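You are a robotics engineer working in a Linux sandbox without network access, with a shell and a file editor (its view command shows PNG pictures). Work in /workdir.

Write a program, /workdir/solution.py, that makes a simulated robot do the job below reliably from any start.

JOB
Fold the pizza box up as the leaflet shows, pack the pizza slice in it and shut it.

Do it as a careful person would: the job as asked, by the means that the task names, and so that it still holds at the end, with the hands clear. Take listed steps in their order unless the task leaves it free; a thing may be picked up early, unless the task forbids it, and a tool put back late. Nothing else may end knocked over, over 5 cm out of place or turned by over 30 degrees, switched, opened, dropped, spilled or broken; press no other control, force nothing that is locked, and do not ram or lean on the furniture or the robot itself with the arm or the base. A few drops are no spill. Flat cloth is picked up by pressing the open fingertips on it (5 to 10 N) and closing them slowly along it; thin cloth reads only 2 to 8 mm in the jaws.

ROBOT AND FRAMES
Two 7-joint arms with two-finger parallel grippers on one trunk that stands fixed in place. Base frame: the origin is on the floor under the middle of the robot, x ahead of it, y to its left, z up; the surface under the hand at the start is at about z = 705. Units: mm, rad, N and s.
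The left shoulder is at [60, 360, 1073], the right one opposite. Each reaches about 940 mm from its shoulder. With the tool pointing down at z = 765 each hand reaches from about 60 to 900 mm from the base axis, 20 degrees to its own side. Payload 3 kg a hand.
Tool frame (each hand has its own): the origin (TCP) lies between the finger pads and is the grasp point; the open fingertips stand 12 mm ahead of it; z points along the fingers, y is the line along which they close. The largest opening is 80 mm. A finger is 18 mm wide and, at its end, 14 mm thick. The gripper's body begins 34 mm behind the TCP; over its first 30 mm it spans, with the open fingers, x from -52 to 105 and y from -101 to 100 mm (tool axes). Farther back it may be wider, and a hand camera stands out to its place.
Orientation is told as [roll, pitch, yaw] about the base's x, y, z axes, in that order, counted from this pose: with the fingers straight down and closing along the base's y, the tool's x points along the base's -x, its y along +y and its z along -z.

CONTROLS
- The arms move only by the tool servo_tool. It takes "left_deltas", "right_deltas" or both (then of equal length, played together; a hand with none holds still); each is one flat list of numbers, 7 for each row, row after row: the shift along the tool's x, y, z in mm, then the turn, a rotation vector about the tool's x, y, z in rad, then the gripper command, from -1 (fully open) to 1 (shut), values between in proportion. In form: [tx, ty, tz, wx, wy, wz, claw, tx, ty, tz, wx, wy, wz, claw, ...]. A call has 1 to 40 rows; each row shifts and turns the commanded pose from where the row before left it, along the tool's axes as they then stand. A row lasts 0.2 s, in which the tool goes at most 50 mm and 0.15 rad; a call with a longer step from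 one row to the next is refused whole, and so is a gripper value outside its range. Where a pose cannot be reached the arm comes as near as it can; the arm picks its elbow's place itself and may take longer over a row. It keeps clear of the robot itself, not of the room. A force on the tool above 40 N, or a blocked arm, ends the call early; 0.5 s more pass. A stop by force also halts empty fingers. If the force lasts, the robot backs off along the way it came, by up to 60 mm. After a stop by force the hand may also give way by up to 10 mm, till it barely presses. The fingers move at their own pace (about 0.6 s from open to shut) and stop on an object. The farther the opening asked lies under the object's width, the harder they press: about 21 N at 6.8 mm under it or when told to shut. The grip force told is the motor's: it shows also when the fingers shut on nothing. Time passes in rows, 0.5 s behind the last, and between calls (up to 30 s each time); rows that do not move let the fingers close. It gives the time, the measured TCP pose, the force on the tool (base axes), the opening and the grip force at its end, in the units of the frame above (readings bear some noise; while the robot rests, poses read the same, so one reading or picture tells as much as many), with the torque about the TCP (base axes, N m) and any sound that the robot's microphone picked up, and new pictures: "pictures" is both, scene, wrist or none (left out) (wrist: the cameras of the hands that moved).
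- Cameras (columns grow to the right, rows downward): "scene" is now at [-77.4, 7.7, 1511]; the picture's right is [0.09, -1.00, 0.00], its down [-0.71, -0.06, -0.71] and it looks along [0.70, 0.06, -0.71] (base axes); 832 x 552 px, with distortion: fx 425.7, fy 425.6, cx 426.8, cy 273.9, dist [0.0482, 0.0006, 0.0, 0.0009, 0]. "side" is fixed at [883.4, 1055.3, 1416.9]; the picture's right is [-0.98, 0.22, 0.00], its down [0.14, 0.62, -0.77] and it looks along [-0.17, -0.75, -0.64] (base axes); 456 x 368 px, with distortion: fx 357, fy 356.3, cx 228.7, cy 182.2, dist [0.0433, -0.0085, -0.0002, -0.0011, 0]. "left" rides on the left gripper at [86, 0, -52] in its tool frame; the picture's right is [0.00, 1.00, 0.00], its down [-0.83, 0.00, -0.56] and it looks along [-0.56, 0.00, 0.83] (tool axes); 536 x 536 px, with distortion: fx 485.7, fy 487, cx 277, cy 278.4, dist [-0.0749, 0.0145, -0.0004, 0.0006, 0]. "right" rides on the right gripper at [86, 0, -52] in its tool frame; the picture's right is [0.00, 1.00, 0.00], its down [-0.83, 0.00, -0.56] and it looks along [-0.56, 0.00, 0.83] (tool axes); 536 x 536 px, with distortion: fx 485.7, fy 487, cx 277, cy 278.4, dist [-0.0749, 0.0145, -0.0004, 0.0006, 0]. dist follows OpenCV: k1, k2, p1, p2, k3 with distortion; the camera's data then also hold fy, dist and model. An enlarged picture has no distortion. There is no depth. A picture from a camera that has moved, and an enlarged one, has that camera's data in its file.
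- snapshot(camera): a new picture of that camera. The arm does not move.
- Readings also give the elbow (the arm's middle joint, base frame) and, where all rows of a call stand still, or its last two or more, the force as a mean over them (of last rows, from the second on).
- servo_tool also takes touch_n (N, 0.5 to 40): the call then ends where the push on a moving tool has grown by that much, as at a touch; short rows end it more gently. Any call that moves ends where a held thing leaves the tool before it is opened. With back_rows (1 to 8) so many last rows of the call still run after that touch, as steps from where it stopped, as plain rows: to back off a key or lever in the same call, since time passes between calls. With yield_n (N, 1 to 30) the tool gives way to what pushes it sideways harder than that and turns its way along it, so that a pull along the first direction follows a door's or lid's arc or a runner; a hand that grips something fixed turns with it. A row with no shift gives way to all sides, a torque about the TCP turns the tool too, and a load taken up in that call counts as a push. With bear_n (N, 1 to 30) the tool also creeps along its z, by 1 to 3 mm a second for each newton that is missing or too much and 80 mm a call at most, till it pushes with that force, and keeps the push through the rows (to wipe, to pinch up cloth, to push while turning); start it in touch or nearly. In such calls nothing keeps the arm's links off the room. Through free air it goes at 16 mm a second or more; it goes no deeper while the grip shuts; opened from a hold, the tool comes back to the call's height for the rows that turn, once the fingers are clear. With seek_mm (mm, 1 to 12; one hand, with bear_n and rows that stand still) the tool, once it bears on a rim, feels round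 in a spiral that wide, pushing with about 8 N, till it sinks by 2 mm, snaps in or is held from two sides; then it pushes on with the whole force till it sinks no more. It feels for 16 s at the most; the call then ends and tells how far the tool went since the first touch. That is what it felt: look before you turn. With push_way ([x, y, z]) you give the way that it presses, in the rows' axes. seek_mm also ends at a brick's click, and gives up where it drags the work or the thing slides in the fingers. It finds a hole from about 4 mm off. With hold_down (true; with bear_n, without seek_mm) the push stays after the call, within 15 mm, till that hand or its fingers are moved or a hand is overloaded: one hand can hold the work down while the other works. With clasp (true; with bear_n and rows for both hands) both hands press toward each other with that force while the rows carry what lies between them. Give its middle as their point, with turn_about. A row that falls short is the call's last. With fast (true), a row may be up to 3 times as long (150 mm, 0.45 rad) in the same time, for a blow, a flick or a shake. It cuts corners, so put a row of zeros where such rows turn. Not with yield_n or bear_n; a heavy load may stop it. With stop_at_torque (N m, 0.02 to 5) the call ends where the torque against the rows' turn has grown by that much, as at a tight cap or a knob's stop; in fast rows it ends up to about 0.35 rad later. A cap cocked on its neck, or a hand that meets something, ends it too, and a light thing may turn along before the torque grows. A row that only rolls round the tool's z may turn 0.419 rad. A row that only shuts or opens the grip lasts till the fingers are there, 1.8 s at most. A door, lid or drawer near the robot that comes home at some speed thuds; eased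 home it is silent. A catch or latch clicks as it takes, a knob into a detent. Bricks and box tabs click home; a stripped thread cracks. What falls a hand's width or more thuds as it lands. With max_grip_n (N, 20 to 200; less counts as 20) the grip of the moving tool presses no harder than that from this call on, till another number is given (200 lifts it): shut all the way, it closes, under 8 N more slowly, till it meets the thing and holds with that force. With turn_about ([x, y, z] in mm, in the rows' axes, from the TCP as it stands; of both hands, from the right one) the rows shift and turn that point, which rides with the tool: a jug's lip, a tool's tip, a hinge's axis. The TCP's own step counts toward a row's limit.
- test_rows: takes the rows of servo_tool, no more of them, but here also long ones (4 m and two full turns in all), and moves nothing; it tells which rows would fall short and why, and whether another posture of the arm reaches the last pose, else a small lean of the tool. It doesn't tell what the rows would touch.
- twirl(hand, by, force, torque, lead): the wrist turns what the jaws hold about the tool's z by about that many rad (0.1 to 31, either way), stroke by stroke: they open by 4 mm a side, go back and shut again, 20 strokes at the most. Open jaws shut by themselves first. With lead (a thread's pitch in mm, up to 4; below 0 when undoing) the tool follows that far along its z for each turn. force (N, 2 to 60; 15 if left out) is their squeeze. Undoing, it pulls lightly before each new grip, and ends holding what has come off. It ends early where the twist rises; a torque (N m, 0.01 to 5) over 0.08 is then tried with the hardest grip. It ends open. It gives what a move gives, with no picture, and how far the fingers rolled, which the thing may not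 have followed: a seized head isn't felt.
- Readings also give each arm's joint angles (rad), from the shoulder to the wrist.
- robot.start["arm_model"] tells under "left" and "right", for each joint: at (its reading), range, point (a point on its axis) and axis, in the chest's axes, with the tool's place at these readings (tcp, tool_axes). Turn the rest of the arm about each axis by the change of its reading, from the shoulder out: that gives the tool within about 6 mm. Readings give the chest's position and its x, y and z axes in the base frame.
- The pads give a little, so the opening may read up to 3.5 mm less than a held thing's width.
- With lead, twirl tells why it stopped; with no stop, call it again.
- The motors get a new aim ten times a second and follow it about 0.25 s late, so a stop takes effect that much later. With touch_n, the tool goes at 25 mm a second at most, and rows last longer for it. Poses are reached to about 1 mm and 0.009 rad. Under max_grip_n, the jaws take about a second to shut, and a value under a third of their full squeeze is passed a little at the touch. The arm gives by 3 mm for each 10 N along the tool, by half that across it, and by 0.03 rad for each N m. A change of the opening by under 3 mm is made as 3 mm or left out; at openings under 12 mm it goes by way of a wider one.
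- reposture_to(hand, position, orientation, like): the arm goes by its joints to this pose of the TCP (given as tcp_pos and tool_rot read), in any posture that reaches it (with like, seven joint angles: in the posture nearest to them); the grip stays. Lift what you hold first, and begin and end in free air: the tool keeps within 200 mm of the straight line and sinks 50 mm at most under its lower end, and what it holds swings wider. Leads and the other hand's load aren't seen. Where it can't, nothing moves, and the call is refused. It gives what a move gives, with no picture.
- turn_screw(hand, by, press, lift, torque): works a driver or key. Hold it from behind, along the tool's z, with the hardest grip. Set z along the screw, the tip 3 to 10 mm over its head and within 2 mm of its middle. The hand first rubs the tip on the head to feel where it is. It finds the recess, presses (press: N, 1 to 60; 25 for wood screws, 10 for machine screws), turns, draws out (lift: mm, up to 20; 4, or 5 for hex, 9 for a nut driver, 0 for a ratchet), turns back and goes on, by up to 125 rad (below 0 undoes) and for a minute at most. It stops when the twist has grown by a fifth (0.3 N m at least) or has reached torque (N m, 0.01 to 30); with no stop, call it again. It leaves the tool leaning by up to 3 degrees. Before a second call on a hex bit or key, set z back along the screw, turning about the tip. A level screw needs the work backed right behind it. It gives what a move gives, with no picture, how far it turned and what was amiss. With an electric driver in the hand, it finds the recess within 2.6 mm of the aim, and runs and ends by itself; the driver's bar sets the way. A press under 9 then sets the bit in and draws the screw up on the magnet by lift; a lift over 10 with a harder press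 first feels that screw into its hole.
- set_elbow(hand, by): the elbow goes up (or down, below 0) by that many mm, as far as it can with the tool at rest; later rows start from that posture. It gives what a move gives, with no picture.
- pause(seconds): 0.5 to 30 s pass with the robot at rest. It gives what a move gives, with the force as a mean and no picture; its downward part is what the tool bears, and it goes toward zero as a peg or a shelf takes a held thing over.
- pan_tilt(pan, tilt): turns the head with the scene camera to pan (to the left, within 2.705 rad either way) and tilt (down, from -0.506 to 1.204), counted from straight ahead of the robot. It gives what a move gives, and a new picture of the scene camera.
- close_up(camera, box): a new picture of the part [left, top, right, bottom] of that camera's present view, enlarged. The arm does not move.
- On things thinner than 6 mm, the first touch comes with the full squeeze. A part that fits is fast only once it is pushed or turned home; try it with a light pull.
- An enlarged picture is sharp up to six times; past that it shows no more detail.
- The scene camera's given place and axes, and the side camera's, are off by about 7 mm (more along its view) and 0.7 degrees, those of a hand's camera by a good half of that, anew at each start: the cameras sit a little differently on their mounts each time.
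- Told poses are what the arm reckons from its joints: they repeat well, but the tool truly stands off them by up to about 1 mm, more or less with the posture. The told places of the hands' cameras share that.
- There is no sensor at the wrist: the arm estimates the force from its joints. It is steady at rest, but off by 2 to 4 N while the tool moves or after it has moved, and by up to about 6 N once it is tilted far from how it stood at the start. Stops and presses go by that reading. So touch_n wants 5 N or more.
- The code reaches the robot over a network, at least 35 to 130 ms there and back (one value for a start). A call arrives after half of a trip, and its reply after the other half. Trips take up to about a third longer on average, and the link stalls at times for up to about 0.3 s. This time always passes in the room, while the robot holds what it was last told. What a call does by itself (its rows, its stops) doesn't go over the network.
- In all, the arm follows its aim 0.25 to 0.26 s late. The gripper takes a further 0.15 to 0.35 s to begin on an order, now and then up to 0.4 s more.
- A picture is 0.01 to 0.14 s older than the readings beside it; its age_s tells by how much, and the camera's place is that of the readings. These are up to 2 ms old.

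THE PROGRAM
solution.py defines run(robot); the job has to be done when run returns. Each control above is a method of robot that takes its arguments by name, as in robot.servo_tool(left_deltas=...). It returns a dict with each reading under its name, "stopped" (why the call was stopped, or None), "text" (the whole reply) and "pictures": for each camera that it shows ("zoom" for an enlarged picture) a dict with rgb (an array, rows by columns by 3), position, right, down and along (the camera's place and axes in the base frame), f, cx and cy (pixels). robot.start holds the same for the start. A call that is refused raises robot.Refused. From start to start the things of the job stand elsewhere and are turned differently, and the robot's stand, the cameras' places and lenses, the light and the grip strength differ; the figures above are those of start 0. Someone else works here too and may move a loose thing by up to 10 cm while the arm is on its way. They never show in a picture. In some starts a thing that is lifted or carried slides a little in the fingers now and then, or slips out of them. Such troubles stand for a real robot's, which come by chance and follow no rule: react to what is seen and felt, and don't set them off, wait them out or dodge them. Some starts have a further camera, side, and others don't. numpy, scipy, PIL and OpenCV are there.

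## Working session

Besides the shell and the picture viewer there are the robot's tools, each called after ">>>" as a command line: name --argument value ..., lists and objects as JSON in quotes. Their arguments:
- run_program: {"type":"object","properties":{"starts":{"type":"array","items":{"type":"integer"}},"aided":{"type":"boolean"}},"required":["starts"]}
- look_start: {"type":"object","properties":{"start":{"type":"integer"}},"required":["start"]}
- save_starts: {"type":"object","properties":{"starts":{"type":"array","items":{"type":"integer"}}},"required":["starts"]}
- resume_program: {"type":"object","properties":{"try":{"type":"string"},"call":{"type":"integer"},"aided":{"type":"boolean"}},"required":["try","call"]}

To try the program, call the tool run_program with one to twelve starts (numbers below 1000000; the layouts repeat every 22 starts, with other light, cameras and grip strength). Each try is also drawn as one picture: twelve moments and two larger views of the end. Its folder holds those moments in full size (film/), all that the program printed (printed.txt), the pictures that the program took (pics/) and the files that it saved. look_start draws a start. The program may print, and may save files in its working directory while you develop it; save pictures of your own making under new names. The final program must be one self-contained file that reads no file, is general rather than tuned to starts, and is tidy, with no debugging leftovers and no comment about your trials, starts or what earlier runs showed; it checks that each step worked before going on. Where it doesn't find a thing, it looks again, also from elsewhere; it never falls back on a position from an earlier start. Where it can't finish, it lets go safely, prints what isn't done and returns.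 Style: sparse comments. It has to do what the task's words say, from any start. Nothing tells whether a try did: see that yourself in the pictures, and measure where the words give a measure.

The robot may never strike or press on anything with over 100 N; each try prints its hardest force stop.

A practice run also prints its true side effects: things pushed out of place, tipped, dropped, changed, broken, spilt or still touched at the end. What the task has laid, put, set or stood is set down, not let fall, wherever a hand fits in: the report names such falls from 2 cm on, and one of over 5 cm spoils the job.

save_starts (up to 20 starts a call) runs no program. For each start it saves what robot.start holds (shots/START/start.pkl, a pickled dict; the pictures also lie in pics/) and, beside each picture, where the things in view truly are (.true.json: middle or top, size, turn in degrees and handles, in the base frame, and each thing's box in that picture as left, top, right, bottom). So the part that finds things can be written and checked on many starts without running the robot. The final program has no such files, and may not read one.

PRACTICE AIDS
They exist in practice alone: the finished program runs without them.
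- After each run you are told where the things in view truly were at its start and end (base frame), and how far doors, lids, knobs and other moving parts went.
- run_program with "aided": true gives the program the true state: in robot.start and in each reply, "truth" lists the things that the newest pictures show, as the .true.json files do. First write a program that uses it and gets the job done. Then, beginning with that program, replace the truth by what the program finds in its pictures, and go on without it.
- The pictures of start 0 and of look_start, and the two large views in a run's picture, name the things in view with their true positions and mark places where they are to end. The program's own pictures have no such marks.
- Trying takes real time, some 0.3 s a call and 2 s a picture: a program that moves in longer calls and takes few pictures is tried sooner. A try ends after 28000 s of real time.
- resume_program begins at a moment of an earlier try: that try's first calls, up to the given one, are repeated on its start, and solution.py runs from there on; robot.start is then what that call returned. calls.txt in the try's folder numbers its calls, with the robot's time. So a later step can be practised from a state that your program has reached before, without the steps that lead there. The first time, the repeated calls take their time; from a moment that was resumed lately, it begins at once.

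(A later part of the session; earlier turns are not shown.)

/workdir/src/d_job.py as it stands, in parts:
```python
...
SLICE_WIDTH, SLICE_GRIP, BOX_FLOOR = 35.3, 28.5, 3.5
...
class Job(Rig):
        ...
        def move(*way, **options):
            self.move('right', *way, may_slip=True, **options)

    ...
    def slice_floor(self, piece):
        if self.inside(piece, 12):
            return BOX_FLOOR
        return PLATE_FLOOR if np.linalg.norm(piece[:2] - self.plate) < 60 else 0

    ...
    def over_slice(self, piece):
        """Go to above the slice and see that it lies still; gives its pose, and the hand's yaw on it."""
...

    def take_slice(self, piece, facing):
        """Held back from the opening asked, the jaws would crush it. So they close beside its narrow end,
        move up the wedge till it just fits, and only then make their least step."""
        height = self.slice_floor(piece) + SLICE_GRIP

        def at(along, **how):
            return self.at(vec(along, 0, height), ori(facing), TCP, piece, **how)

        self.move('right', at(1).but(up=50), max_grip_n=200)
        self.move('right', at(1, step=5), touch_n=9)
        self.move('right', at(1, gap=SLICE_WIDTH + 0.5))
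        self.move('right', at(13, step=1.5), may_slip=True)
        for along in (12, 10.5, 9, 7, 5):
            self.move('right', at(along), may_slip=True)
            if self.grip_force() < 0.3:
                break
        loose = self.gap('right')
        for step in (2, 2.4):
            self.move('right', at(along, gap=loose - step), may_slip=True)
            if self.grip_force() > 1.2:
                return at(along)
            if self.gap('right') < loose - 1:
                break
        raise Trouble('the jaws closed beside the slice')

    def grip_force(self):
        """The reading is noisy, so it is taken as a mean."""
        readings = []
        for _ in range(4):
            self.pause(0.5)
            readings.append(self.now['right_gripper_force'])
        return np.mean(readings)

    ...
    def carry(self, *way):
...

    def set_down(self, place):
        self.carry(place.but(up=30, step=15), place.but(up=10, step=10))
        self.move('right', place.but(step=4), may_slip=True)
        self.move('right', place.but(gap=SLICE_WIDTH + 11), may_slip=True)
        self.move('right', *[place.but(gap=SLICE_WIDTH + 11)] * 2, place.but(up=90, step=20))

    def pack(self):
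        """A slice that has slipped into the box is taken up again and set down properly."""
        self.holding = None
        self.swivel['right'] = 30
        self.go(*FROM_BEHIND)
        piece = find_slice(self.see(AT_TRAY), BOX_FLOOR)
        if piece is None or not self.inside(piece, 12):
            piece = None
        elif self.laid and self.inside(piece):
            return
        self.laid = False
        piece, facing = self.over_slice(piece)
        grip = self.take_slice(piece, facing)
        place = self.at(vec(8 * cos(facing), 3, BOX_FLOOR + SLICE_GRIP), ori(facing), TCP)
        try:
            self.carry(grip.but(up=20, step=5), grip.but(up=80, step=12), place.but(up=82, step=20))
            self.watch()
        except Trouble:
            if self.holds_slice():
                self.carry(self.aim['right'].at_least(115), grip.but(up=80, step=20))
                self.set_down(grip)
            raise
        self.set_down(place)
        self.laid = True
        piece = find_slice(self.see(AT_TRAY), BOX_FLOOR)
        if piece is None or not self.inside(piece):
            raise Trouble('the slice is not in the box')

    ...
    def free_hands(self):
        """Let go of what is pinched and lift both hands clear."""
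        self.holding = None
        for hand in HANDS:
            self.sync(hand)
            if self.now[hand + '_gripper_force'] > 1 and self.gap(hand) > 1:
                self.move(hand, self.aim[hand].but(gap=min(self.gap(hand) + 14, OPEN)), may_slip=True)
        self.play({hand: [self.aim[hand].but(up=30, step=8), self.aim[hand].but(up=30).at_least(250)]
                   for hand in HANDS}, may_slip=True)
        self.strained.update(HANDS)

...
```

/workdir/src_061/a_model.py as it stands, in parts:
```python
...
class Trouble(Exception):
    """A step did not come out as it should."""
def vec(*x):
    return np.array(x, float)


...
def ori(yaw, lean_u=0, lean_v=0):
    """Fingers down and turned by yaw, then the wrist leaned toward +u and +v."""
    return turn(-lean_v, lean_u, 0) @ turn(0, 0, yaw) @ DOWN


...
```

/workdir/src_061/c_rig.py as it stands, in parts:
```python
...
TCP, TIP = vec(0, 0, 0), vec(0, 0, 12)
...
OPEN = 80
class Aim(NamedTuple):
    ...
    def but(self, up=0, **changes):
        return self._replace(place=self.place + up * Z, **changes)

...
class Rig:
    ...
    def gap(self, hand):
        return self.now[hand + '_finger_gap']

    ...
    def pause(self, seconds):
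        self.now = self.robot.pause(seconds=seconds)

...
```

```bash
cd /workdir; for s in 5 13 7 56; do cat runs/062_start$s/grip.txt | cut -c1-250; done
```

```text
5
36.0/0.0 36.0/0.9 36.0/0.2 <0.7> 36.0/0.2 <0.2> 33.4/1.7 <1.6> (-9,-12,t0) 33.4/1.3 33.4/1.4 33.4/1.4 (-9,-12,t0) 33.4/2.0 33.4/2.1 33.4/1.4 33.4/1.3
35.4/0.0 35.6/1.0 35.6/0.9 <0.4> 35.4/0.0 <0.0> 32.8/2.0! <1.5> (-7,-14,t0) 32.8/1.1 32.8/1.9 32.8/1.9 (-7,-13,t0) 32.8/1.7 32.8/1.5 32.8/1.4 32.8/1.8
35.8/0.0 35.8/0.3 35.8/0.1 <0.5> 35.8/0.1 <0.1> 33.2/1.3 <1.3> (-7,-13,t0) 33.2/1.6 33.2/1.2 33.2/0.9 (-8,-13,t0) 33.2/1.2 33.2/1.2 33.2/0.9 33.2/1.8
36.2/0.1 35.6/0.4 35.6/1.4 <0.6> 35.6/0.3 <0.4> 35.4/0.4 <0.5> 35.4/0.1 <0.1> 32.8/1.4 <1.3> (-7,-13,t0) 32.8/1.3 32.8/1.9 32.8/1.3 (-7,-12,t0) 32.8/1.5 32.8/1.2 32.8/1.3 32.8/0.6
35.6/0.0 35.6/0.2 35.8/0.5 <0.3> 35.6/0.0 <0.0> 33.0/1.4 <1.5> (-8,-14,t0) 33.0/1.9 33.0/1.6 33.0/1.7 (-8,-14,t0) 33.0/1.7 33.0/1.4 33.0/1.3 33.0/1.8
36.0/0.1 36.0/0.3 36.0/0.4 <0.2> 33.6/1.5! <1.7> (-10,-14,t0) 33.4/1.3 33.4/1.5 33.4/1.8 (-9,-13,t0) 33.4/1.9 33.4/1.7 33.4/1.7 33.6/2.5
35.6/0.1 35.6/0.2 35.6/0.3 <0.3> 35.6/0.2 <0.0> 32.8/1.2 <1.3> (-7,-12,t0) 32.8/1.7 32.8/1.4 32.8/1.2 (-7,-11,t0) 32.8/1.5 32.8/1.6 32.8/1.9 32.8/1.4
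35.8/0.0 35.8/0.3 35.8/0.6 <0.7> 35.8/0.0 <0.1> 33.2/2.0 <1.6> (-8,-13,t0) 33.2/1.4 33.2/0.9 33.2/1.1 (-8,-13,t0) 33.2/1.4 33.2/1.5 33.2/1.8 33.2/1.6
13
36.0/0.1 36.1/0.3 36.1/0.7 <0.5> 36.0/0.1 <0.3> 36.0/0.7 <0.1> 33.4/1.6 <1.6> (-7,-13,t0) 33.3/0.7 <1.4> 33.3/2.0 33.3/1.6 (-6,-13,t0) 33.3/1.8 33.3/1.6 33.3/1.3 33.3/1.1
35.4/0.1 35.4/0.2 35.4/0.1 <0.3> 35.4/0.1 <0.0> 32.6/1.2 <1.5> (-6,-14,t0) 32.6/1.6 32.6/1.7 32.6/1.5 (-6,-13,t0) 32.6/1.7 32.6/1.4 32.6/1.7 32.8/1.4
35.6/0.0 35.8/0.5 35.6/0.0 <0.1> 31.2/3.9! <1.0> the jaws closed beside the slice 33.8/1.2
33.8/0.9 35.8/0.0 35.9/0.5 35.8/0.0 <0.1> 33.1/1.7! <1.9> (-8,-13,t0) 33.1/1.3 33.1/1.6 33.1/1.2 (-8,-13,t0) 33.1/1.5 33.1/1.8 33.1/1.8 33.1/1.4
36.1/0.1 36.1/1.7 <1.4> 36.0/0.8 <1.0> 35.9/0.1 <1.1> 35.8/0.1 <1.2> 35.8/0.0 <0.1> 33.1/1.8 <1.8> (-8,-13,t0) 33.1/1.9 33.1/1.7 33.1/1.5 (-8,-13,t0) 33.1/1.6 33.1/1.9 33.1/1.5 33.1/1.4
36.1/0.1 34.6/3.8 36.1/0.3 <0.3> 33.4/1.4 <1.6> (-9,-13,t0) 33.4/1.9 33.4/1.8 33.4/1.9 (-9,-12,t0) 33.4/1.9 33.4/1.8 33.4/1.5 33.4/1.7
35.4/0.0 35.6/0.6 35.4/0.0 <0.0> 32.8/1.9! <1.7> (-8,-14,t0) 32.8/1.5 32.8/2.2 32.8/2.0 (-8,-14,t0) 32.8/1.5 32.8/1.9 32.8/1.6 32.8/1.8
35.8/0.1 35.9/0.3 35.8/0.0 <0.1> 33.1/1.6! <1.5> (-9,-13,t0) 33.1/2.2 33.1/1.9 33.1/1.7 (-9,-12,t0) 33.1/1.5 33.1/1.3 33.1/1.9 33.1/1.9
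7
35.9/0.0 36.3/1.0 36.3/0.2 <0.5> 35.9/0.0 <0.0> 33.7/1.4! <1.6> (-8,-13,t0) 33.7/1.3 33.7/1.1 33.7/1.6 (-8,-12,t0) 33.7/1.1 33.7/1.2 33.7/1.5 33.7/1.3
35.5/0.1 35.9/0.8 35.5/0.0 <0.0> 33.3/2.2! <1.7> (-9,-13,t0) 33.3/1.2 33.3/1.6 33.3/1.9 (-9,-12,t0) 33.3/1.2 33.3/1.7 33.3/1.6 33.3/2.1
35.1/0.1 35.5/0.5 35.1/0.1 <0.1> 32.9/1.7! <1.6> (-8,-12,t0) 32.9/1.9 32.9/1.2 32.9/2.2 (-8,-11,t0) 32.9/1.5 32.9/1.8 32.9/1.6 32.9/1.3
35.9/0.0 30.0/9.6 35.9/0.1 <0.2> 33.7/1.5! <1.9> (-9,-13,t0) 33.7/2.2 33.7/1.9 33.7/1.4 (-9,-12,t0) 33.7/2.1 33.7/1.3 33.7/1.8 33.7/2.0
35.5/0.1 35.5/0.3 35.5/0.1 <0.3> 35.5/0.0 <0.0> 32.9/0.8 <1.2> (-6,-13,t0) 32.9/1.0 32.9/1.5 32.9/1.2 (-6,-12,t0) 32.9/1.4 32.9/0.9 32.9/1.2 32.9/1.4
35.9/0.1 30.3/10.3 36.3/0.2 <0.2> 34.0/1.9! <1.8> (-9,-13,t0) 33.7/1.2 33.7/1.5 33.7/1.2 (-9,-13,t0) 33.7/1.0 33.7/1.9 33.7/2.1 33.7/0.6
35.5/0.0 35.9/0.8 35.5/0.3 <0.5> 35.5/0.2 <0.1> 33.3/1.5! <1.2> (-6,-12,t0) 32.9/1.8 32.9/1.1 32.9/1.4 (-7,-12,t0) 33.3/1.7 32.9/0.9 32.9/1.4 32.9/0.9
36.3/0.1 35.9/0.1 35.9/0.1 <0.2> 33.7/1.5! <1.5> (-9,-13,t0) 33.7/1.1 33.7/1.7 33.7/0.9 (-10,-12,t0) 33.7/2.0 33.7/1.2 33.7/1.8 33.7/1.8
56
36.0/0.0 36.0/0.3 36.0/0.1 <0.2> 33.8/2.0! <2.1> (-10,-13,t0) 33.7/2.0 33.7/1.7 33.7/1.7 (-10,-13,t0) 33.7/2.0 33.7/1.6 33.7/2.1 33.7/1.8
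35.7/0.0 35.9/0.5 35.9/0.2 <0.3> 35.7/0.1 <0.1> 33.3/1.9! <1.9> (-6,-13,t0) 33.3/1.8 33.3/1.9 33.2/1.1 (-7,-13,t0) 33.2/1.7 33.2/1.5 33.2/1.9 33.3/1.7
35.4/0.1 35.5/0.8 35.5/0.7 <0.2> 33.3/2.4! <2.2> (-8,-12,t0) 33.2/1.7 33.2/2.2 33.2/2.0 (-9,-12,t0) 33.2/2.5 33.2/2.0 33.2/2.1 33.2/1.8
36.2/0.2 36.2/0.0 36.2/0.1 <0.1> 33.8/2.0! <1.8> (-10,-13,t0) 33.8/1.7 33.8/1.9 33.8/1.5 (-9,-12,t0) 33.8/1.8 33.8/1.5 33.8/1.9 33.8/1.7
35.9/0.1 36.0/0.4 35.9/0.7 <0.2> 33.7/2.2! <1.9> (-9,-13,t0) 33.7/2.4 33.7/2.4 33.7/2.2 (-10,-12,t0) 33.7/2.3 33.7/1.8 33.7/2.3 33.7/1.6
35.5/0.0 35.7/0.3 35.5/0.0 <0.1> 33.3/2.0! <1.9> (-9,-12,t0) 33.3/2.1 33.3/1.6 33.3/1.7 (-9,-12,t0) 33.3/2.3 33.3/1.6 33.3/1.8 33.3/1.7
35.4/0.0 35.5/0.3 35.4/0.1 <0.1> 33.2/2.3! <2.1> (-8,-13,t0) 33.2/2.3 33.2/2.0 33.2/2.2 (-8,-13,t0) 33.2/1.9 33.2/1.6 33.2/1.7 33.2/2.3
36.0/0.1 35.7/1.5 35.9/1.5 <1.5> 35.7/1.0 <1.3> 35.9/0.9 <1.2> 35.4/0.1 <0.2> 33.2/2.0! <2.2> (-9,-13,t0) 33.2/2.0 33.2/1.8 33.2/1.4 (-8,-12,t0) 33.2/2.1 33.2/2.0 33.2/1.8 33.2/1.7
```

```bash
cd /workdir; for r in 053_start44 053_start56 053_start117 053_start5 053_start7 060_start5 060_start13 060_start7 062_start13 050_start61; do echo "== $r"; grep -o '\[15\].*' -A6 runs/$r/printed.txt | cut -c1-200 | head -8; done; ls runs/062_start13; for r in 44 56 117; do echo == $r; sed -n '/STEP 15/,/STEP 16/p' runs/053_start$r/trace.txt | grep -E 'carry|take_s|set_down' | cut -c1-170; done
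```

```text
== 053_start44
[15]  (-2.6,-0.4,-0.1 q0.9)   the slice has slipped out of the jaws
[15]  (-1.4,-0.4,0.1 q0.8) W(-0.2,0.6,-0.1)  (-1.5,-0.7,0.1 q0.9) [16] W(-0.3,1.5,0.1) lid=92/92 (-1.2,2.9,0.2 q0.9) The box is folded, packed and shut.
== 053_start56
[15]  (-0.3,-0.5,0.5 q1.0) W(0.5,-1.3,0.3)  (-0.5,-0.6,0.5 q1.0)   the slice is not in the box
[15]  (-0.4,-0.4,0.6 q1.0) W(0.1,-0.6,0.4)  (-0.3,-0.6,0.5 q1.0) [16] W(0.0,2.1,0.3) lid=92/92 (0.2,2.7,0.2 q1.0) The box is folded, packed and shut.
== 053_start117
[15]  (-0.9,-1.1,0.0 q1.0) W(-0.1,0.9,-0.1)  (-1.2,-1.2,0.0 q1.0)   the slice is not in the box
[15]  (-1.0,-1.5,0.0 q1.0) W(-0.9,0.8,-0.5)  (-1.4,-1.9,0.0 q1.0) [16] W(-0.1,2.7,0.3) lid=92/93 (0.9,3.3,0.4 q0.9) The box is folded, packed and shut.
== 053_start5
[15]  (-1.6,-1.3,-0.1 q1.0) W(-0.9,0.9,0.2)  (-1.5,-1.7,-0.0 q1.0) [16] W(-1.2,3.3,0.4) lid=92/92 (-1.3,4.7,-0.2 q1.0) The box is folded, packed and shut.
== 053_start7
[15]  (-0.3,0.3,0.4 q1.0) W(-1.1,1.5,-0.3)  (-0.5,-0.2,0.4 q1.0) [16] W(-0.5,4.1,0.9) lid=92/94 (-0.7,3.8,0.1 q0.9) The box is folded, packed and shut.
== 060_start5
== 060_start13
== 060_start7
== 062_start13
== 050_start61
[15]  (-1.3,-0.7,0.1 q0.9)   stopped in row 14 (right hand): the held thing left the tool; the commanded pose is now the measured one
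[15]  (-1.3,-1.5,-0.0 q0.9)   the slice is not to be seen
[15]  (-1.4,-1.2,-0.0 q1.0)   the slice is not to be seen
[15]  (-1.4,-1.1,0.0 q0.9)   the slice is not to be seen
calls.txt
film
film.png
grip.txt
pics
printed.txt
solution.py
== 44
292 732.3 serv swing<take_slice r tip 66.3,-217.0,91.1 F 0.6,-1.4,-1.4 g 51.5 0.1N @607.8,86.2,5.0 
294 733.7 serv take_slice<pack r tip 66.4,-217.6,21.7 F 0.2,-0.4,0.3 g 51.5 0.0N @607.8,86.2,5.0 
295 734.9 serv take_slice<pack r tip 66.4,-217.6,21.7 F 0.6,-0.4,0.2 g 42.6 0.0N @607.8,86.2,5.0 
296 736.1 serv take_slice<pack r tip 66.4,-217.5,21.8 F 0.6,-0.4,0.7 g 31.5 3.5N @607.8,86.2,5.0 
298 738.4 serv carry<pack r tip 66.0,-217.3,41.4 F 0.1,1.3,-3.2 g 31.5 2.6N @607.8,86.2,5.0 
299 739.5 serv carry<pack r tip 66.8,-217.2,92.6 F 0.3,0.2,-1.0 g 30.6 0.0N @607.8,86.2,5.0 !stopped in row 4 (right hand): the held thing left the tool; the commanded po
318 765.5 serv swing<take_slice r tip 67.6,-217.9,91.6 F -0.8,-0.7,0.8 g 51.1 0.1N @607.8,86.2,5.0 
320 767.0 serv take_slice<pack r tip 68.6,-218.4,21.7 F 0.8,-0.3,-0.8 g 51.1 0.0N @607.9,86.2,4.8 
321 768.4 serv take_slice<pack r tip 68.3,-218.3,21.8 F 0.9,0.0,-1.3 g 42.1 0.0N @607.9,86.2,4.8 
322 769.8 serv take_slice<pack r tip 68.4,-218.3,21.8 F 1.3,-0.0,-1.2 g 32.0 2.9N @607.9,86.2,4.8 
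324 772.1 serv carry<pack r tip 67.6,-218.4,41.3 F 0.4,-0.0,-2.6 g 31.7 2.7N @607.8,86.2,5.0 
325 773.4 serv carry<pack r tip 67.9,-218.8,100.9 F 0.9,-1.0,-3.8 g 31.7 2.8N @607.8,86.2,5.0 
326 776.5 serv carry<pack r tip 8.0,4.2,100.7 F 0.9,0.7,-2.3 g 31.7 3.0N @607.8,86.2,5.0 
328 778.2 serv carry<set_down r tip 7.2,2.3,29.2 F 0.2,-0.2,-0.5 g 31.7 2.6N @607.8,86.2,5.0 
329 779.4 serv carry<set_down r tip 7.7,2.2,19.5 F -0.0,0.9,0.9 g 32.0 2.8N @607.8,86.2,5.0 
330 780.4 serv set_down<pack r tip 7.5,2.1,18.5 F 0.3,0.5,-0.5 g 46.0 0.1N @607.8,86.2,5.0 
331 782.3 serv set_down<pack r tip 7.1,1.9,108.6 F -0.1,1.1,-1.8 g 46.0 0.0N @607.8,86.2,5.0 
== 56
377 894.3 serv swing<take_slice r tip -9.6,-213.1,91.4 F -2.6,0.4,-2.6 g 51.5 0.1N @560.2,141.0,4.4 
379 895.8 serv take_slice<pack r tip -9.2,-212.9,21.3 F -0.7,1.4,0.1 g 51.5 0.2N @560.0,141.0,4.5 
380 897.6 serv take_slice<pack r tip -9.3,-213.6,21.0 F 0.2,0.9,-1.2 g 41.5 0.0N @560.0,141.0,4.5 
381 899.6 serv take_slice<pack r tip -9.1,-213.7,21.2 F 0.2,0.7,-1.1 g 27.4 16.9N @560.0,141.0,4.5 !stopped in row 1 (right hand): the held thing left the tool; the comma
383 902.0 serv carry<pack r tip -8.1,-213.9,41.4 F -0.5,-0.2,-2.7 g 30.8 0.0N @560.2,141.0,4.4 
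384 903.4 serv carry<pack r tip -8.5,-214.4,101.6 F -2.7,-0.6,-0.1 g 30.8 0.3N @560.2,141.0,4.4 
385 906.3 serv carry<pack r tip 7.5,3.3,101.4 F -0.7,-1.2,0.2 g 30.8 0.1N @560.2,141.0,4.4 
387 908.1 serv carry<set_down r tip 7.1,3.6,29.5 F -1.4,2.3,0.4 g 30.8 0.0N @560.2,141.0,4.4 
388 909.3 serv carry<set_down r tip 7.0,3.2,19.5 F -0.3,1.3,0.2 g 30.8 0.0N @560.2,141.0,4.4 
389 910.3 serv set_down<pack r tip 6.9,3.3,19.5 F -0.3,1.3,0.2 g 46.8 0.0N @560.2,141.0,4.4 
390 912.3 serv set_down<pack r tip 7.4,3.1,109.0 F -1.1,-0.2,-2.2 g 46.8 0.0N @560.2,141.0,4.4 
406 933.7 serv swing<take_slice r tip -8.0,-215.3,90.0 F -0.8,0.6,0.1 g 51.7 0.0N @560.2,141.0,4.4 
408 935.3 serv take_slice<pack r tip -7.8,-215.6,20.4 F -0.0,-1.7,-0.9 g 51.7 0.0N @560.2,141.0,4.4 
409 937.1 serv take_slice<pack r tip -7.9,-215.6,20.4 F -0.0,-1.7,-1.0 g 41.7 0.0N @560.2,141.0,4.4 
410 938.3 serv take_slice<pack r tip -7.9,-215.6,20.4 F -0.1,-1.8,-1.0 g 32.1 3.8N @560.2,141.0,4.4 
412 941.0 serv carry<pack r tip -8.6,-215.2,40.3 F 0.9,-0.9,-4.4 g 31.8 3.4N @560.2,141.0,4.4 
413 942.4 serv carry<pack r tip -7.6,-216.4,100.7 F -1.3,-0.2,-2.8 g 31.8 2.8N @560.2,141.0,4.4 
414 945.2 serv carry<pack r tip 9.1,0.8,99.1 F -0.1,-1.6,-1.1 g 31.8 3.1N @560.2,141.0,4.4 
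416 947.0 serv carry<set_down r tip 7.8,2.2,27.8 F 2.4,0.8,-1.2 g 31.8 3.0N @560.2,141.0,4.4 
417 948.1 serv carry<set_down r tip 8.3,1.8,18.2 F 1.2,-0.4,-2.1 g 31.6 3.0N @560.2,141.0,4.4 
418 949.3 serv set_down<pack r tip 8.1,1.7,17.6 F 1.2,-0.4,-1.8 g 46.8 0.1N @560.2,141.0,4.4 
419 951.3 serv set_down<pack r tip 8.7,1.5,107.7 F -0.4,-1.5,-0.9 g 46.8 0.0N @560.2,141.0,4.4 
== 117
298 728.5 serv swing<take_slice r tip 63.3,-272.9,92.9 F 0.6,-1.0,0.6 g 51.8 0.1N @586.7,79.9,4.9 
300 730.0 serv take_slice<pack r tip 63.6,-273.3,21.6 F 0.7,-2.7,-0.1 g 51.8 0.0N @586.7,79.9,4.9 
301 731.1 serv take_slice<pack r tip 63.6,-273.5,21.6 F 0.7,-2.6,-0.1 g 42.1 0.1N @586.7,79.9,4.9 
302 732.3 serv take_slice<pack r tip 63.7,-273.6,21.8 F 1.2,-2.5,0.3 g 31.4 6.7N @586.7,79.9,4.9 
304 734.0 serv carry<pack r tip 63.9,-273.7,23.5 F 1.6,-2.2,-0.1 g 31.6 2.4N @586.7,79.9,4.9 !stopped in row 1 (right hand): the held thing left the tool; the commanded p
306 736.4 serv carry<pack r tip 62.5,-273.4,42.0 F 0.2,-1.3,0.4 g 30.7 0.0N @586.7,79.9,4.9 
307 737.7 serv carry<pack r tip 62.5,-274.3,101.2 F 0.5,-0.8,0.3 g 30.7 0.0N @586.7,79.9,4.9 
308 741.3 serv carry<pack r tip 7.7,2.4,101.1 F 0.4,-0.1,1.2 g 30.7 0.1N @586.6,79.8,4.9 
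310 743.0 serv carry<set_down r tip 6.6,1.6,29.3 F 1.3,-3.0,1.9 g 30.7 0.0N @586.6,79.8,4.9 
311 744.2 serv carry<set_down r tip 6.8,1.4,19.8 F 2.5,-3.1,0.8 g 30.7 0.0N @586.6,79.8,4.9 
312 745.3 serv set_down<pack r tip 6.8,1.4,19.8 F 2.6,-3.2,0.7 g 46.8 0.2N @586.6,79.8,4.9 
313 747.3 serv set_down<pack r tip 6.8,1.0,109.8 F 0.5,-1.2,-0.4 g 46.8 0.2N @586.6,79.8,4.9 
329 768.6 serv swing<take_slice r tip 62.2,-273.7,92.3 F 1.3,-0.1,0.5 g 51.5 0.0N @586.7,79.9,4.9 
331 770.1 serv take_slice<pack r tip 62.6,-274.8,21.2 F -0.1,-2.0,0.9 g 51.5 0.1N @586.7,79.9,4.9 
332 771.2 serv take_slice<pack r tip 62.5,-274.8,20.9 F -0.4,-2.0,0.7 g 41.9 0.1N @586.7,79.9,4.9 
333 772.4 serv take_slice<pack r tip 62.6,-274.8,21.0 F 0.2,-2.0,1.0 g 31.4 2.5N @586.7,79.9,4.9 
335 774.7 serv carry<pack r tip 62.5,-274.4,41.8 F 0.8,-2.2,-0.2 g 31.2 1.7N @586.7,79.9,4.9 
336 776.1 serv carry<pack r tip 62.6,-275.1,101.7 F -0.7,-2.0,-3.0 g 31.2 2.3N @586.7,79.9,4.9 
337 779.7 serv carry<pack r tip 9.0,1.7,100.4 F 2.1,-1.8,1.0 g 31.2 1.7N @586.6,79.8,4.9 
339 781.4 serv carry<set_down r tip 8.8,1.0,29.5 F 1.9,-0.5,0.7 g 31.2 1.7N @586.6,79.8,4.9 
340 782.6 serv carry<set_down r tip 8.8,0.3,19.5 F 1.1,-1.9,1.9 g 31.2 2.1N @586.6,79.8,4.9 
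341 783.7 serv set_down<pack r tip 8.9,0.2,19.5 F 0.8,-2.0,2.4 g 46.2 0.0N @586.6,79.8,4.9 
342 785.7 serv set_down<pack r tip 8.1,0.2,109.5 F 0.0,0.5,0.4 g 46.2 0.0N @586.6,79.8,4.9 
```

```bash
cd /workdir; python3 - <<'E'
p='src/d_job.py'; s=open(p).read()
a=s.index("    def take_slice(self, piece, facing):"); b=s.index("    def grip_force(self):")
s=s[:a]+'''    def close_a_little(self):
        """The jaws make an order of 2 mm as their least step, 3 mm, and so do not drive on to their full squeeze."""
        loose = self.gap('right')
        for step in (2, 2.4):
            self.move('right', self.aim['right'].but(gap=loose - step), may_slip=True)
            self.pause(0.5)
            if self.gap('right') < loose - 1:
                return

    def take_slice(self, piece):
        """Set the jaws beside the narrow end, move them up the wedge till it just fits, then squeeze softly."""
        def at(along, **how):
            return self.at(vec(along, 0, self.slice_floor(piece) + SLICE_GRIP), ori(facing), TCP, piece, **how)

        for _ in range(4):
            piece, facing = self.over_slice(piece)
            self.move('right', at(1).but(up=50), max_grip_n=200)
            self.move('right', at(1, step=5), touch_n=12)
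            self.move('right', at(1, gap=SLICE_WIDTH + 2.6))
            self.pause(0.5)
            self.close_a_little()
            self.move('right', at(12, step=1.5), may_slip=True)
            for along in (11, 10, 9, 7.5, 6, 4):
                self.move('right', at(along), may_slip=True)
                if self.grip_force() < 0.3:
                    break
            self.close_a_little()
            if self.grip_force() > 1.25:
                return at(along), facing
            self.release_slice()
        raise Trouble('the jaws do not get hold of the slice')

'''+s[b:]
a=s.index("    def set_down(self, place):"); b=s.index("    def pack(self):")
s=s[:a]+'''    def release_slice(self):
        here = self.aim['right'].but(gap=SLICE_WIDTH + 11, step=20)
        self.move('right', here, may_slip=True)
        self.move('right', here, here, here.but(up=90))

    def set_down(self, place):
        self.carry(place.but(up=30, step=15), place.but(up=10, step=10))
        self.move('right', place.but(step=4), may_slip=True)
        self.release_slice()

'''+s[b:]
s=s.replace('''        piece, facing = self.over_slice(piece)
        grip = self.take_slice(piece, facing)
''','''        grip, facing = self.take_slice(piece)
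''')
s=s.replace("self.carry(grip.but(up=20, step=5), grip.but(up=80, step=12), place.but(up=82, step=20))","self.carry(grip.but(up=14, step=5), grip.but(up=80, step=12), place.but(up=82, step=20))")
s=s.replace("            if self.now[hand + '_gripper_force'] > 1 and self.gap(hand) > 1:\n                self.move(hand, self.aim[hand].but(gap=min(self.gap(hand) + 14, OPEN)), may_slip=True)","            if 1 < self.gap(hand) < 38:\n                self.move(hand, self.aim[hand].but(gap=self.gap(hand) + 14), may_slip=True)")
open(p,'w').write(s)
E
sed -n 1,200p dev/mock2.py | head -70
```

```text
"""python3 dev/mock2.py START... : kinematic dry run of src/*.py; prints the tight margins of each step"""
import sys,os,types; sys.path.insert(0,'/workdir/dev')
os.environ['OMP_NUM_THREADS']='1'; os.environ['OPENBLAS_NUM_THREADS']='1'
from mock import *
from util import truth
import json
EDGE={0:480,6:535,17:568,21:480}
try: EDGE.update({int(k):v for k,v in json.load(open('/workdir/dev/edges.json')).items()})
except Exception: pass
def dry(start,verbose=False,only=None):
    m=types.ModuleType('sol'); exec(''.join(open(f'/workdir/src/{n}.py').read() for n in('a_model','b_vision','c_rig','d_job')),m.__dict__)
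    m.R0=m.DOWN; m.rpy=lambda r:Rot.from_euler('xyz',r).as_matrix()@m.DOWN
    r=Mock(start,m); r.quiet=True; T=truth(start%22); r.plate=np.array(T['pizza plate']['centre'][:2]); b=T['pizza box']; sl=T['pizza slice']
    edge=EDGE.get(start%22,r.plate[0]-210); true=m.vec(*b['centre'][:2],b['yaw']); job=m.Job(r); job.pose=true
    class G:
        a=property(lambda s:job.folds); B=property(lambda s:m.frame(job.pose)[0]); o=property(lambda s:m.frame(job.pose)[1])
    r.g=G(); st=dict(n=0,packed=False,gap=None,seen=0)
    check=r.check; note=r.note
    def note2(k,v,w=''):
        if k not in r.worst or v<r.worst[k][0]:
            f=sys._getframe(); N=[]
            while f:
                if f.f_code.co_filename=='<string>': N.append(f.f_code.co_name)
                f=f.f_back
            note(k,v,w+'@'+'<'.join([n for n in N if n not in('play','move','<lambda>','stand_up','look')][:2]))
    r.note=note2
    def check2(D):
        check(D)
        for h in r.arm:
            r.note(h[0]+'q13',2.1-np.abs(r.q[h][[0,2]]).max())
            p,R=r.pose[h]; P=box_pts(hand_boxes(r.gap[h]),60)@R.T+p; C,rad=r.arm[h].spheres(r.q[h]); P=np.vstack([P,C]); rad=np.r_[np.zeros(len(P)-len(C)),rad]
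            r.note('leaf',(np.maximum(np.maximum(edge+455+0.2*(P[:,2]-705)-P[:,0],P[:,2]-970),130-P[:,1])-rad).min())
            r.note('junk',(np.maximum(np.maximum(edge+260-P[:,0],P[:,2]-903),P[:,1]-(r.plate[1]-200))-rad).min())
    r.check=check2; rep=r.reposture_to
    def rep2(hand,**k):
        q=r.q[hand]; x=rep(hand,**k); st['rep']=st.get('rep','')+hand[0]; r.t+=3
        mid=r.arm[hand].fk((q+r.q[hand])/2)[0]; r.note('dev',30-np.linalg.norm(mid-r.pose[hand][0])); return x
    r.reposture_to=rep2
    if not verbose: r.pts={}
    job.view=lambda h:None
    def locate(view,only=(),span=0,twist=0):
        if st['seen']<1: job.pose=true
        st['seen']+=1; return True
    job.locate=locate
    m.fit=lambda v,p,*a:(p,1); m.agreement=lambda *a:1
    m.read_angle=lambda v,p,f,n,a:{'near':88,'far':88}.get(n,f[n]) if f[n]>80 else f[n]
    m.find_slice=lambda v,fl:m.vec(*job.pose[:2],job.pose[2]) if st['packed'] else (None if fl==3 else m.vec(*sl['centre'][:2],sl['yaw']+90))
    m.find_plate=lambda *a:r.plate; m.find_table_edge=lambda *v:edge
    def force(h): st['n']+=1; return (0 if st['n']%5==1 else 99)*m.EDGES[st.get('name','top')][1]
    job.force=force; pry=job.pry
    job.bear_down=lambda *a:None
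    def pry2(h,n,*a): st['name']=n; st['n']=0; pry(h,n,*a)
    job.pry=pry2; job.clicks=1; r.start['right_gripper_force']=3
    job.gap=lambda h:9.4 if job.folds['front']>40 and h=='right' else 2.7
    sd=job.set_down
    def sd2(p): sd(p); st['packed']=True
    job.set_down=sd2
    lim={'arms':15,'ltab':8,'rtab':8,'lreach':12,'rreach':12,'llim':4,'rlim':4,'plate':8,'lerr':-1,'rerr':-1,'lhop':-15,'rhop':-15,'leaf':25,'junk':20,'dev':0,'lq13':0,'rq13':0}
    if verbose: lim.update(lbox=4,rbox=4)
    out=[]; poses=[]
    for i,(name,step) in enumerate(job.steps()):
        t0=r.t
        if i==15: pl=r.plate; r.plate=None; job.plate=pl; m.find_plate=lambda *a:pl; r.check=check
        step()
        bad=' '.join(f"{k}={v[0]:.0f}{'('+v[1]+')' if v[1] else ''}" for k,v in sorted(r.worst.items()) if k in lim and v[0]<lim[k]+(10 if verbose and lim[k]>0 else 0))
        if verbose: print(f'{name[:22]:22s} {r.t-t0:4.0f}s',st.pop('rep',''),bad)
        elif bad: out.append(f'{i}:{bad}')
        if i in(1,10): poses.append(tuple(int(x) for x in job.pose))
        r.worst={}
    print(start,round(edge),*poses,f't={r.t:.0f}',len(st.get('rep','')),'; '.join(out),flush=True)
```

```bash
cd /workdir; sed -i 's/touch_n=12/touch_n=8/' src/d_job.py; (cat src/dbg.py; echo "OPT.update(fix=False,trace=(16,))") > src/t.py; src/mk t; cp -r src src_063
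```

```text
(no output)
```

>>> run_program --starts '[8,10,155,156,158,165,168,169,170,172,173,175]' --aided true

```text
start 8: the program ran to its end; ended at 829 s after 355 calls; force stops 0; side effects: none; picture: runs/063_start8/film.png
truly, at the start (base frame, mm): pizza box middle [630.0, 131.0, 706.0], turned 10.0 degrees; pizza slice middle [586.0, -232.0, 726.0], turned -85.0 degrees; pizza box inside top [630.0, 133.0, 708.0], turned 10.0 degrees; pizza box left back ear middle [508.0, 212.0, 706.0], turned to 0.0 degrees (shut 90.0, open 0.0); pizza box left lid wing middle [502.0, 318.0, 706.0], turned to 0.0 degrees (shut 90.0, open 0.0); pizza plate middle [590.0, -232.0, 714.0], turned -85.0 degrees; pizza box left side middle [525.0, 113.0, 706.0], turned to -0.0 degrees (shut 90.0, open 0.0); pizza box back wall middle [612.0, 234.0, 706.0], turned to -0.0 degrees (shut 90.0, open 0.0); pizza box lid middle [595.0, 331.0, 706.0], turned to 0.0 degrees (shut 90.0, open 0.0); pizza box lid flap middle [579.0, 423.0, 706.0], turned to 0.0 degrees (shut 90.0, open 0.0); pizza box left front ear middle [543.0, 15.0, 706.0], turned to -0.0 degrees (shut 90.0, open 0.0); pizza box right lid wing middle [688.0, 350.0, 706.0], turned to 0.0 degrees (shut 90.0, open 0.0); pizza box right back ear middle [717.0, 248.0, 706.0], turned to 0.0 degrees (shut 90.0, open 0.0); pizza box inner wall middle [659.0, -35.0, 706.0], turned to -0.0 degrees (shut 90.0, open 0.0); pizza box front wall middle [648.0, 29.0, 706.0], turned to -0.0 degrees (shut 90.0, open 0.0); pizza box wall top middle [654.0, -3.0, 706.0], turned to -0.0 degrees (shut 90.0, open 0.0)
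truly, at the end (base frame, mm): pizza box middle [567.0, 71.0, 706.0], turned 5.0 degrees; pizza slice middle [566.0, 73.0, 724.0], turned -86.0 degrees; pizza box inside top [567.0, 73.0, 708.0], turned 5.0 degrees; pizza box wall top middle [573.0, 1.0, 765.0], turned to 91.7 degrees (shut 90.0, open 0.0); pizza box front wall middle [573.0, -3.0, 736.0], turned to 89.5 degrees (shut 90.0, open 0.0); pizza box lid flap middle [572.0, 9.0, 740.0], turned to 87.4 degrees (shut 90.0, open 0.0); pizza box inner wall middle [572.0, 4.0, 736.0], turned to 87.6 degrees (shut 90.0, open 0.0); pizza box left front ear middle [525.0, -3.0, 736.0], turned to 89.6 degrees (shut 90.0, open 0.0); pizza box right front ear middle [620.0, 4.0, 736.0], turned to 89.6 degrees (shut 90.0, open 0.0); pizza box back wall middle [561.0, 146.0, 736.0], turned to 87.9 degrees (shut 90.0, open 0.0); pizza plate middle [590.0, -232.0, 714.0], turned -85.0 degrees; pizza box lid middle [566.0, 79.0, 765.0], turned to 92.4 degrees (shut 90.0, open 0.0); pizza box left back ear middle [514.0, 138.0, 736.0], turned to 89.5 degrees (shut 90.0, open 0.0); pizza box right back ear middle [608.0, 146.0, 736.0], turned to 89.5 degrees (shut 90.0, open 0.0); pizza box left lid wing middle [496.0, 70.0, 743.0], turned to 92.4 degrees (shut 90.0, open 0.0); pizza box right lid wing middle [637.0, 81.0, 743.0], turned to 95.0 degrees (shut 90.0, open 0.0)
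truly, parts that move: pizza box left back ear turns from 90 (shut) to 0 (open) degrees: 0 at the start, -24.4 to 148.5 on the way, 89.5 at the end; pizza box left lid wing turns from 90 (shut) to 0 (open) degrees: 0 at the start, 0 to 158.7 on the way, 92.4 at the end; pizza box left side turns from 90 (shut) to 0 (open) degrees: -0 at the start, -0 to 146.8 on the way, 89.4 at the end; pizza box back wall turns from 90 (shut) to 0 (open) degrees: -0 at the start, -3.5 to 90.4 on the way, 87.9 at the end; pizza box lid turns from 90 (shut) to 0 (open) degrees: 0 at the start, -0.7 to 92.4 on the way, 92.4 at the end; pizza box lid flap turns from 90 (shut) to 0 (open) degrees: 0 at the start, 0 to 118.7 on the way, 87.4 at the end; pizza box left front ear turns from 90 (shut) to 0 (open) degrees: -0 at the start, -24.2 to 144.4 on the way, 89.6 at the end; pizza box right lid wing turns from 90 (shut) to 0 (open) degrees: 0 at the start, 0 to 160 on the way, 95 at the end
[0] edge 372 plate [ 583. -235.] [590.0, -232.0, 714.0] [1]  (3.4,3.5,0.3 q0.9)  (-0.0,5.0,-0.4 q0.9) cal -1.0,0.5,-0.7 at [519. 182.  -1.] W(-1.1,0.7,-0.7) [2] near=32/25 (-1.3,0.8,-0.4 q0.9)  (-0.8,1.3,-0.7 q1.0) [3] far=34/34 (-0.7,1.0,-1.0 q0.9)  (-1.6,1.5,-0.7 q0.9) [4] [5] [6] [7] [8]  (-2.9,-1.2,-0.4 q1.0) top=34/32 (-3.1,-2.4,-0.7 q1.0)  (-3.5,-1.6,-0.7 q0.9) [9] [10]  (-1.5,0.7,-0.7 q0.9) W(-0.4,1.1,-0.6)  (-0.6,0.1,-0.6 q1.0)  (-3.0,4.3,-0.6 q1.0) W(-2.8,2.1,-0.7) [11] near_wing=34/34 (-3.0,1.3,-0.7 q1.0) near_wing=96/94 (-2.4,2.6,-0.6 q0.9) [12] far_wing=34/36 (-3.0,2.3,-0.6 q1.0) far_wing=96/95 (-2.8,2.3,-0.6 q0.8) [13] flap=34/38 (-5.4,1.1,-0.9 q1.0) flap=69/68 (-3.5,2.0,-0.6 q1.0) [14] W(-0.8,0.9,-0.4) back=17/18 (-2.1,1.3,-0.6 q0.9) back=36/34 (-2.0,0.4,-0.8 q1.0) [15]  (-3.6,-1.7,-0.3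 q1.0) W(-1.1,0.1,-0.6)  (-5.2,-1.3,-0.4 q1.0) [16] W(-0.8,-0.3,0.1) lid=92/92 (0.4,-0.2,-0.6 q0.5) The box is folded, packed and shut.

start 10: the program ran to its end; ended at 856 s after 364 calls; force stops 0; side effects: none; picture: runs/063_start10/film.png
truly, at the start (base frame, mm): pizza box middle [609.0, 229.0, 706.0], turned 5.0 degrees; pizza slice middle [569.0, -84.0, 726.0], turned -86.0 degrees; pizza box inside top [609.0, 230.0, 708.0], turned 5.0 degrees; pizza plate middle [573.0, -84.0, 714.0], turned -86.0 degrees; pizza box left back ear middle [494.0, 318.0, 706.0], turned to 0.0 degrees (shut 90.0, open 0.0); pizza box left lid wing middle [496.0, 424.0, 706.0], turned to 0.0 degrees (shut 90.0, open 0.0); pizza box back wall middle [599.0, 332.0, 706.0], turned to -0.0 degrees (shut 90.0, open 0.0); pizza box left side middle [503.0, 219.0, 706.0], turned to -0.0 degrees (shut 90.0, open 0.0); pizza box lid middle [590.0, 430.0, 706.0], turned to 0.0 degrees (shut 90.0, open 0.0); pizza box inner wall middle [625.0, 60.0, 706.0], turned to -0.0 degrees (shut 90.0, open 0.0); pizza box wall top middle [622.0, 92.0, 706.0], turned to -0.0 degrees (shut 90.0, open 0.0); pizza box lid flap middle [581.0, 523.0, 706.0], turned to 0.0 degrees (shut 90.0, open 0.0); pizza box right back ear middle [705.0, 338.0, 706.0], turned to 0.0 degrees (shut 90.0, open 0.0); coffee mill middle [740.0, -370.0, 788.0], turned -90.0 degrees; pizza box left front ear middle [513.0, 119.0, 706.0], turned to -0.0 degrees (shut 90.0, open 0.0); pizza box right lid wing middle [683.0, 442.0, 706.0], turned to 0.0 degrees (shut 90.0, open 0.0)
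truly, at the end (base frame, mm): pizza box middle [563.0, 134.0, 706.0], turned 5.0 degrees; pizza box inside top [563.0, 136.0, 708.0], turned 5.0 degrees; pizza box wall top middle [569.0, 63.0, 766.0], turned to 85.4 degrees (shut 90.0, open 0.0); pizza plate middle [573.0, -84.0, 714.0], turned -86.0 degrees; pizza box front wall middle [570.0, 60.0, 736.0], turned to 89.5 degrees (shut 90.0, open 0.0); pizza box inner wall middle [569.0, 67.0, 737.0], turned to 93.9 degrees (shut 90.0, open 0.0); pizza box lid flap middle [569.0, 71.0, 737.0], turned to 86.3 degrees (shut 90.0, open 0.0); pizza box left front ear middle [522.0, 59.0, 736.0], turned to 89.6 degrees (shut 90.0, open 0.0); pizza box lid middle [563.0, 141.0, 764.0], turned to 93.6 degrees (shut 90.0, open 0.0); pizza box right lid wing middle [632.0, 144.0, 741.0], turned to 95.5 degrees (shut 90.0, open 0.0); pizza box left lid wing middle [492.0, 132.0, 741.0], turned to 92.5 degrees (shut 90.0, open 0.0); pizza box right side middle [640.0, 141.0, 736.0], turned to 89.6 degrees (shut 90.0, open 0.0); pizza box left side middle [487.0, 127.0, 736.0], turned to 89.6 degrees (shut 90.0, open 0.0); pizza box back wall middle [557.0, 209.0, 736.0], turned to 88.0 degrees (shut 90.0, open 0.0); pizza box left back ear middle [510.0, 200.0, 736.0], turned to 89.5 degrees (shut 90.0, open 0.0); coffee mill middle [740.0, -370.0, 788.0], turned -90.0 degrees
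truly, parts that move: pizza box left back ear turns from 90 (shut) to 0 (open) degrees: 0 at the start, -27.8 to 148 on the way, 89.5 at the end; pizza box left lid wing turns from 90 (shut) to 0 (open) degrees: 0 at the start, 0 to 159.6 on the way, 92.5 at the end; pizza box back wall turns from 90 (shut) to 0 (open) degrees: -0 at the start, -4.3 to 90.4 on the way, 88 at the end; pizza box left side turns from 90 (shut) to 0 (open) degrees: -0 at the start, -0 to 148.4 on the way, 89.6 at the end; pizza box lid turns from 90 (shut) to 0 (open) degrees: 0 at the start, -0.8 to 93.6 on the way, 93.6 at the end; pizza box inner wall turns from 90 (shut) to 0 (open) degrees: -0 at the start, -0 to 124.3 on the way, 93.9 at the end; pizza box wall top turns from 90 (shut) to 0 (open) degrees: -0 at the start, -0.2 to 88.1 on the way, 85.4 at the end; pizza box lid flap turns from 90 (shut) to 0 (open) degrees: 0 at the start, 0 to 119.1 on the way, 86.3 at the end
[0] edge 380 plate [573. -84.] [573.0, -84.0, 714.0] [1]  (-0.5,4.4,-0.4 q1.0)  (-0.8,4.3,-0.4 q1.0) cal 0.2,0.9,-0.1 at [525. 232.  -9.] W(-0.0,0.8,-0.1) [2] near=34/32 (-0.7,1.0,0.0 q1.0)  (-0.4,0.9,-0.2 q1.0) [3] far=34/34 (0.4,1.0,-0.4 q1.0)  (-0.1,0.8,-0.1 q0.9) [4] [5] [6] [7] [8]  (-1.0,0.9,0.1 q1.0) top=34/35 (-1.2,0.3,-0.0 q1.0)  (-1.3,0.6,-0.2 q0.9) [9] [10]  (0.2,0.4,-0.1 q1.0) W(0.4,0.6,-0.1)  (0.2,0.4,-0.1 q1.0)  (0.1,2.5,-0.1 q1.0) W(-0.0,2.2,-0.2) [11] near_wing=34/36 (-0.5,2.5,-0.2 q1.0) near_wing=96/95 (-0.3,2.3,-0.2 q0.9) [12] far_wing=34/37 (-0.8,2.1,-0.2 q0.9) far_wing=96/96 (-0.9,2.5,-0.2 q0.9) [13] flap=34/39 (-3.2,0.7,-0.5 q1.0) flap=69/69 (-2.2,1.8,-0.2 q1.0) [14] W(0.4,1.1,-0.2) back=17/17 (-1.1,1.6,-0.1 q1.0) back=34/34 (-1.5,0.5,-0.1 q0.9) [15]  (-1.1,0.2,0.2 q1.0) W(0.5,-0.3,0.1)  (-0.8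,0.1,0.2 q1.0) [16] W(0.7,0.3,0.1) lid=92/94 (-0.6,1.2,0.5 q0.9) The box is folded, packed and shut.

start 155: the program ran to its end; ended at 937 s after 427 calls; force stops 0; side effects: none; picture: runs/063_start155/film.png
truly, at the start (base frame, mm): pizza box middle [662.0, 131.0, 706.0], turned -8.0 degrees; pizza slice middle [669.0, -164.0, 726.0], turned -97.0 degrees; pizza box inside top [662.0, 133.0, 708.0], turned -8.0 degrees; pizza plate middle [674.0, -165.0, 714.0], turned -97.0 degrees; pizza box left lid wing middle [596.0, 347.0, 706.0], turned to 0.0 degrees (shut 90.0, open 0.0); pizza box inner wall middle [639.0, -37.0, 706.0], turned to -0.0 degrees (shut 90.0, open 0.0); pizza box wall top middle [644.0, -4.0, 706.0], turned to -0.0 degrees (shut 90.0, open 0.0); pizza box lid middle [689.0, 332.0, 706.0], turned to 0.0 degrees (shut 90.0, open 0.0); pizza box left back ear middle [570.0, 244.0, 706.0], turned to 0.0 degrees (shut 90.0, open 0.0); pizza box lid flap middle [701.0, 424.0, 706.0], turned to 0.0 degrees (shut 90.0, open 0.0); pizza box front wall middle [648.0, 28.0, 706.0], turned to -0.0 degrees (shut 90.0, open 0.0); pizza box back wall middle [676.0, 234.0, 706.0], turned to -0.0 degrees (shut 90.0, open 0.0); pizza box right front ear middle [754.0, 18.0, 706.0], turned to -0.0 degrees (shut 90.0, open 0.0); pizza box left front ear middle [544.0, 46.0, 706.0], turned to -0.0 degrees (shut 90.0, open 0.0); pizza box right lid wing middle [783.0, 322.0, 706.0], turned to 0.0 degrees (shut 90.0, open 0.0); pizza box left side middle [557.0, 145.0, 706.0], turned to -0.0 degrees (shut 90.0, open 0.0)
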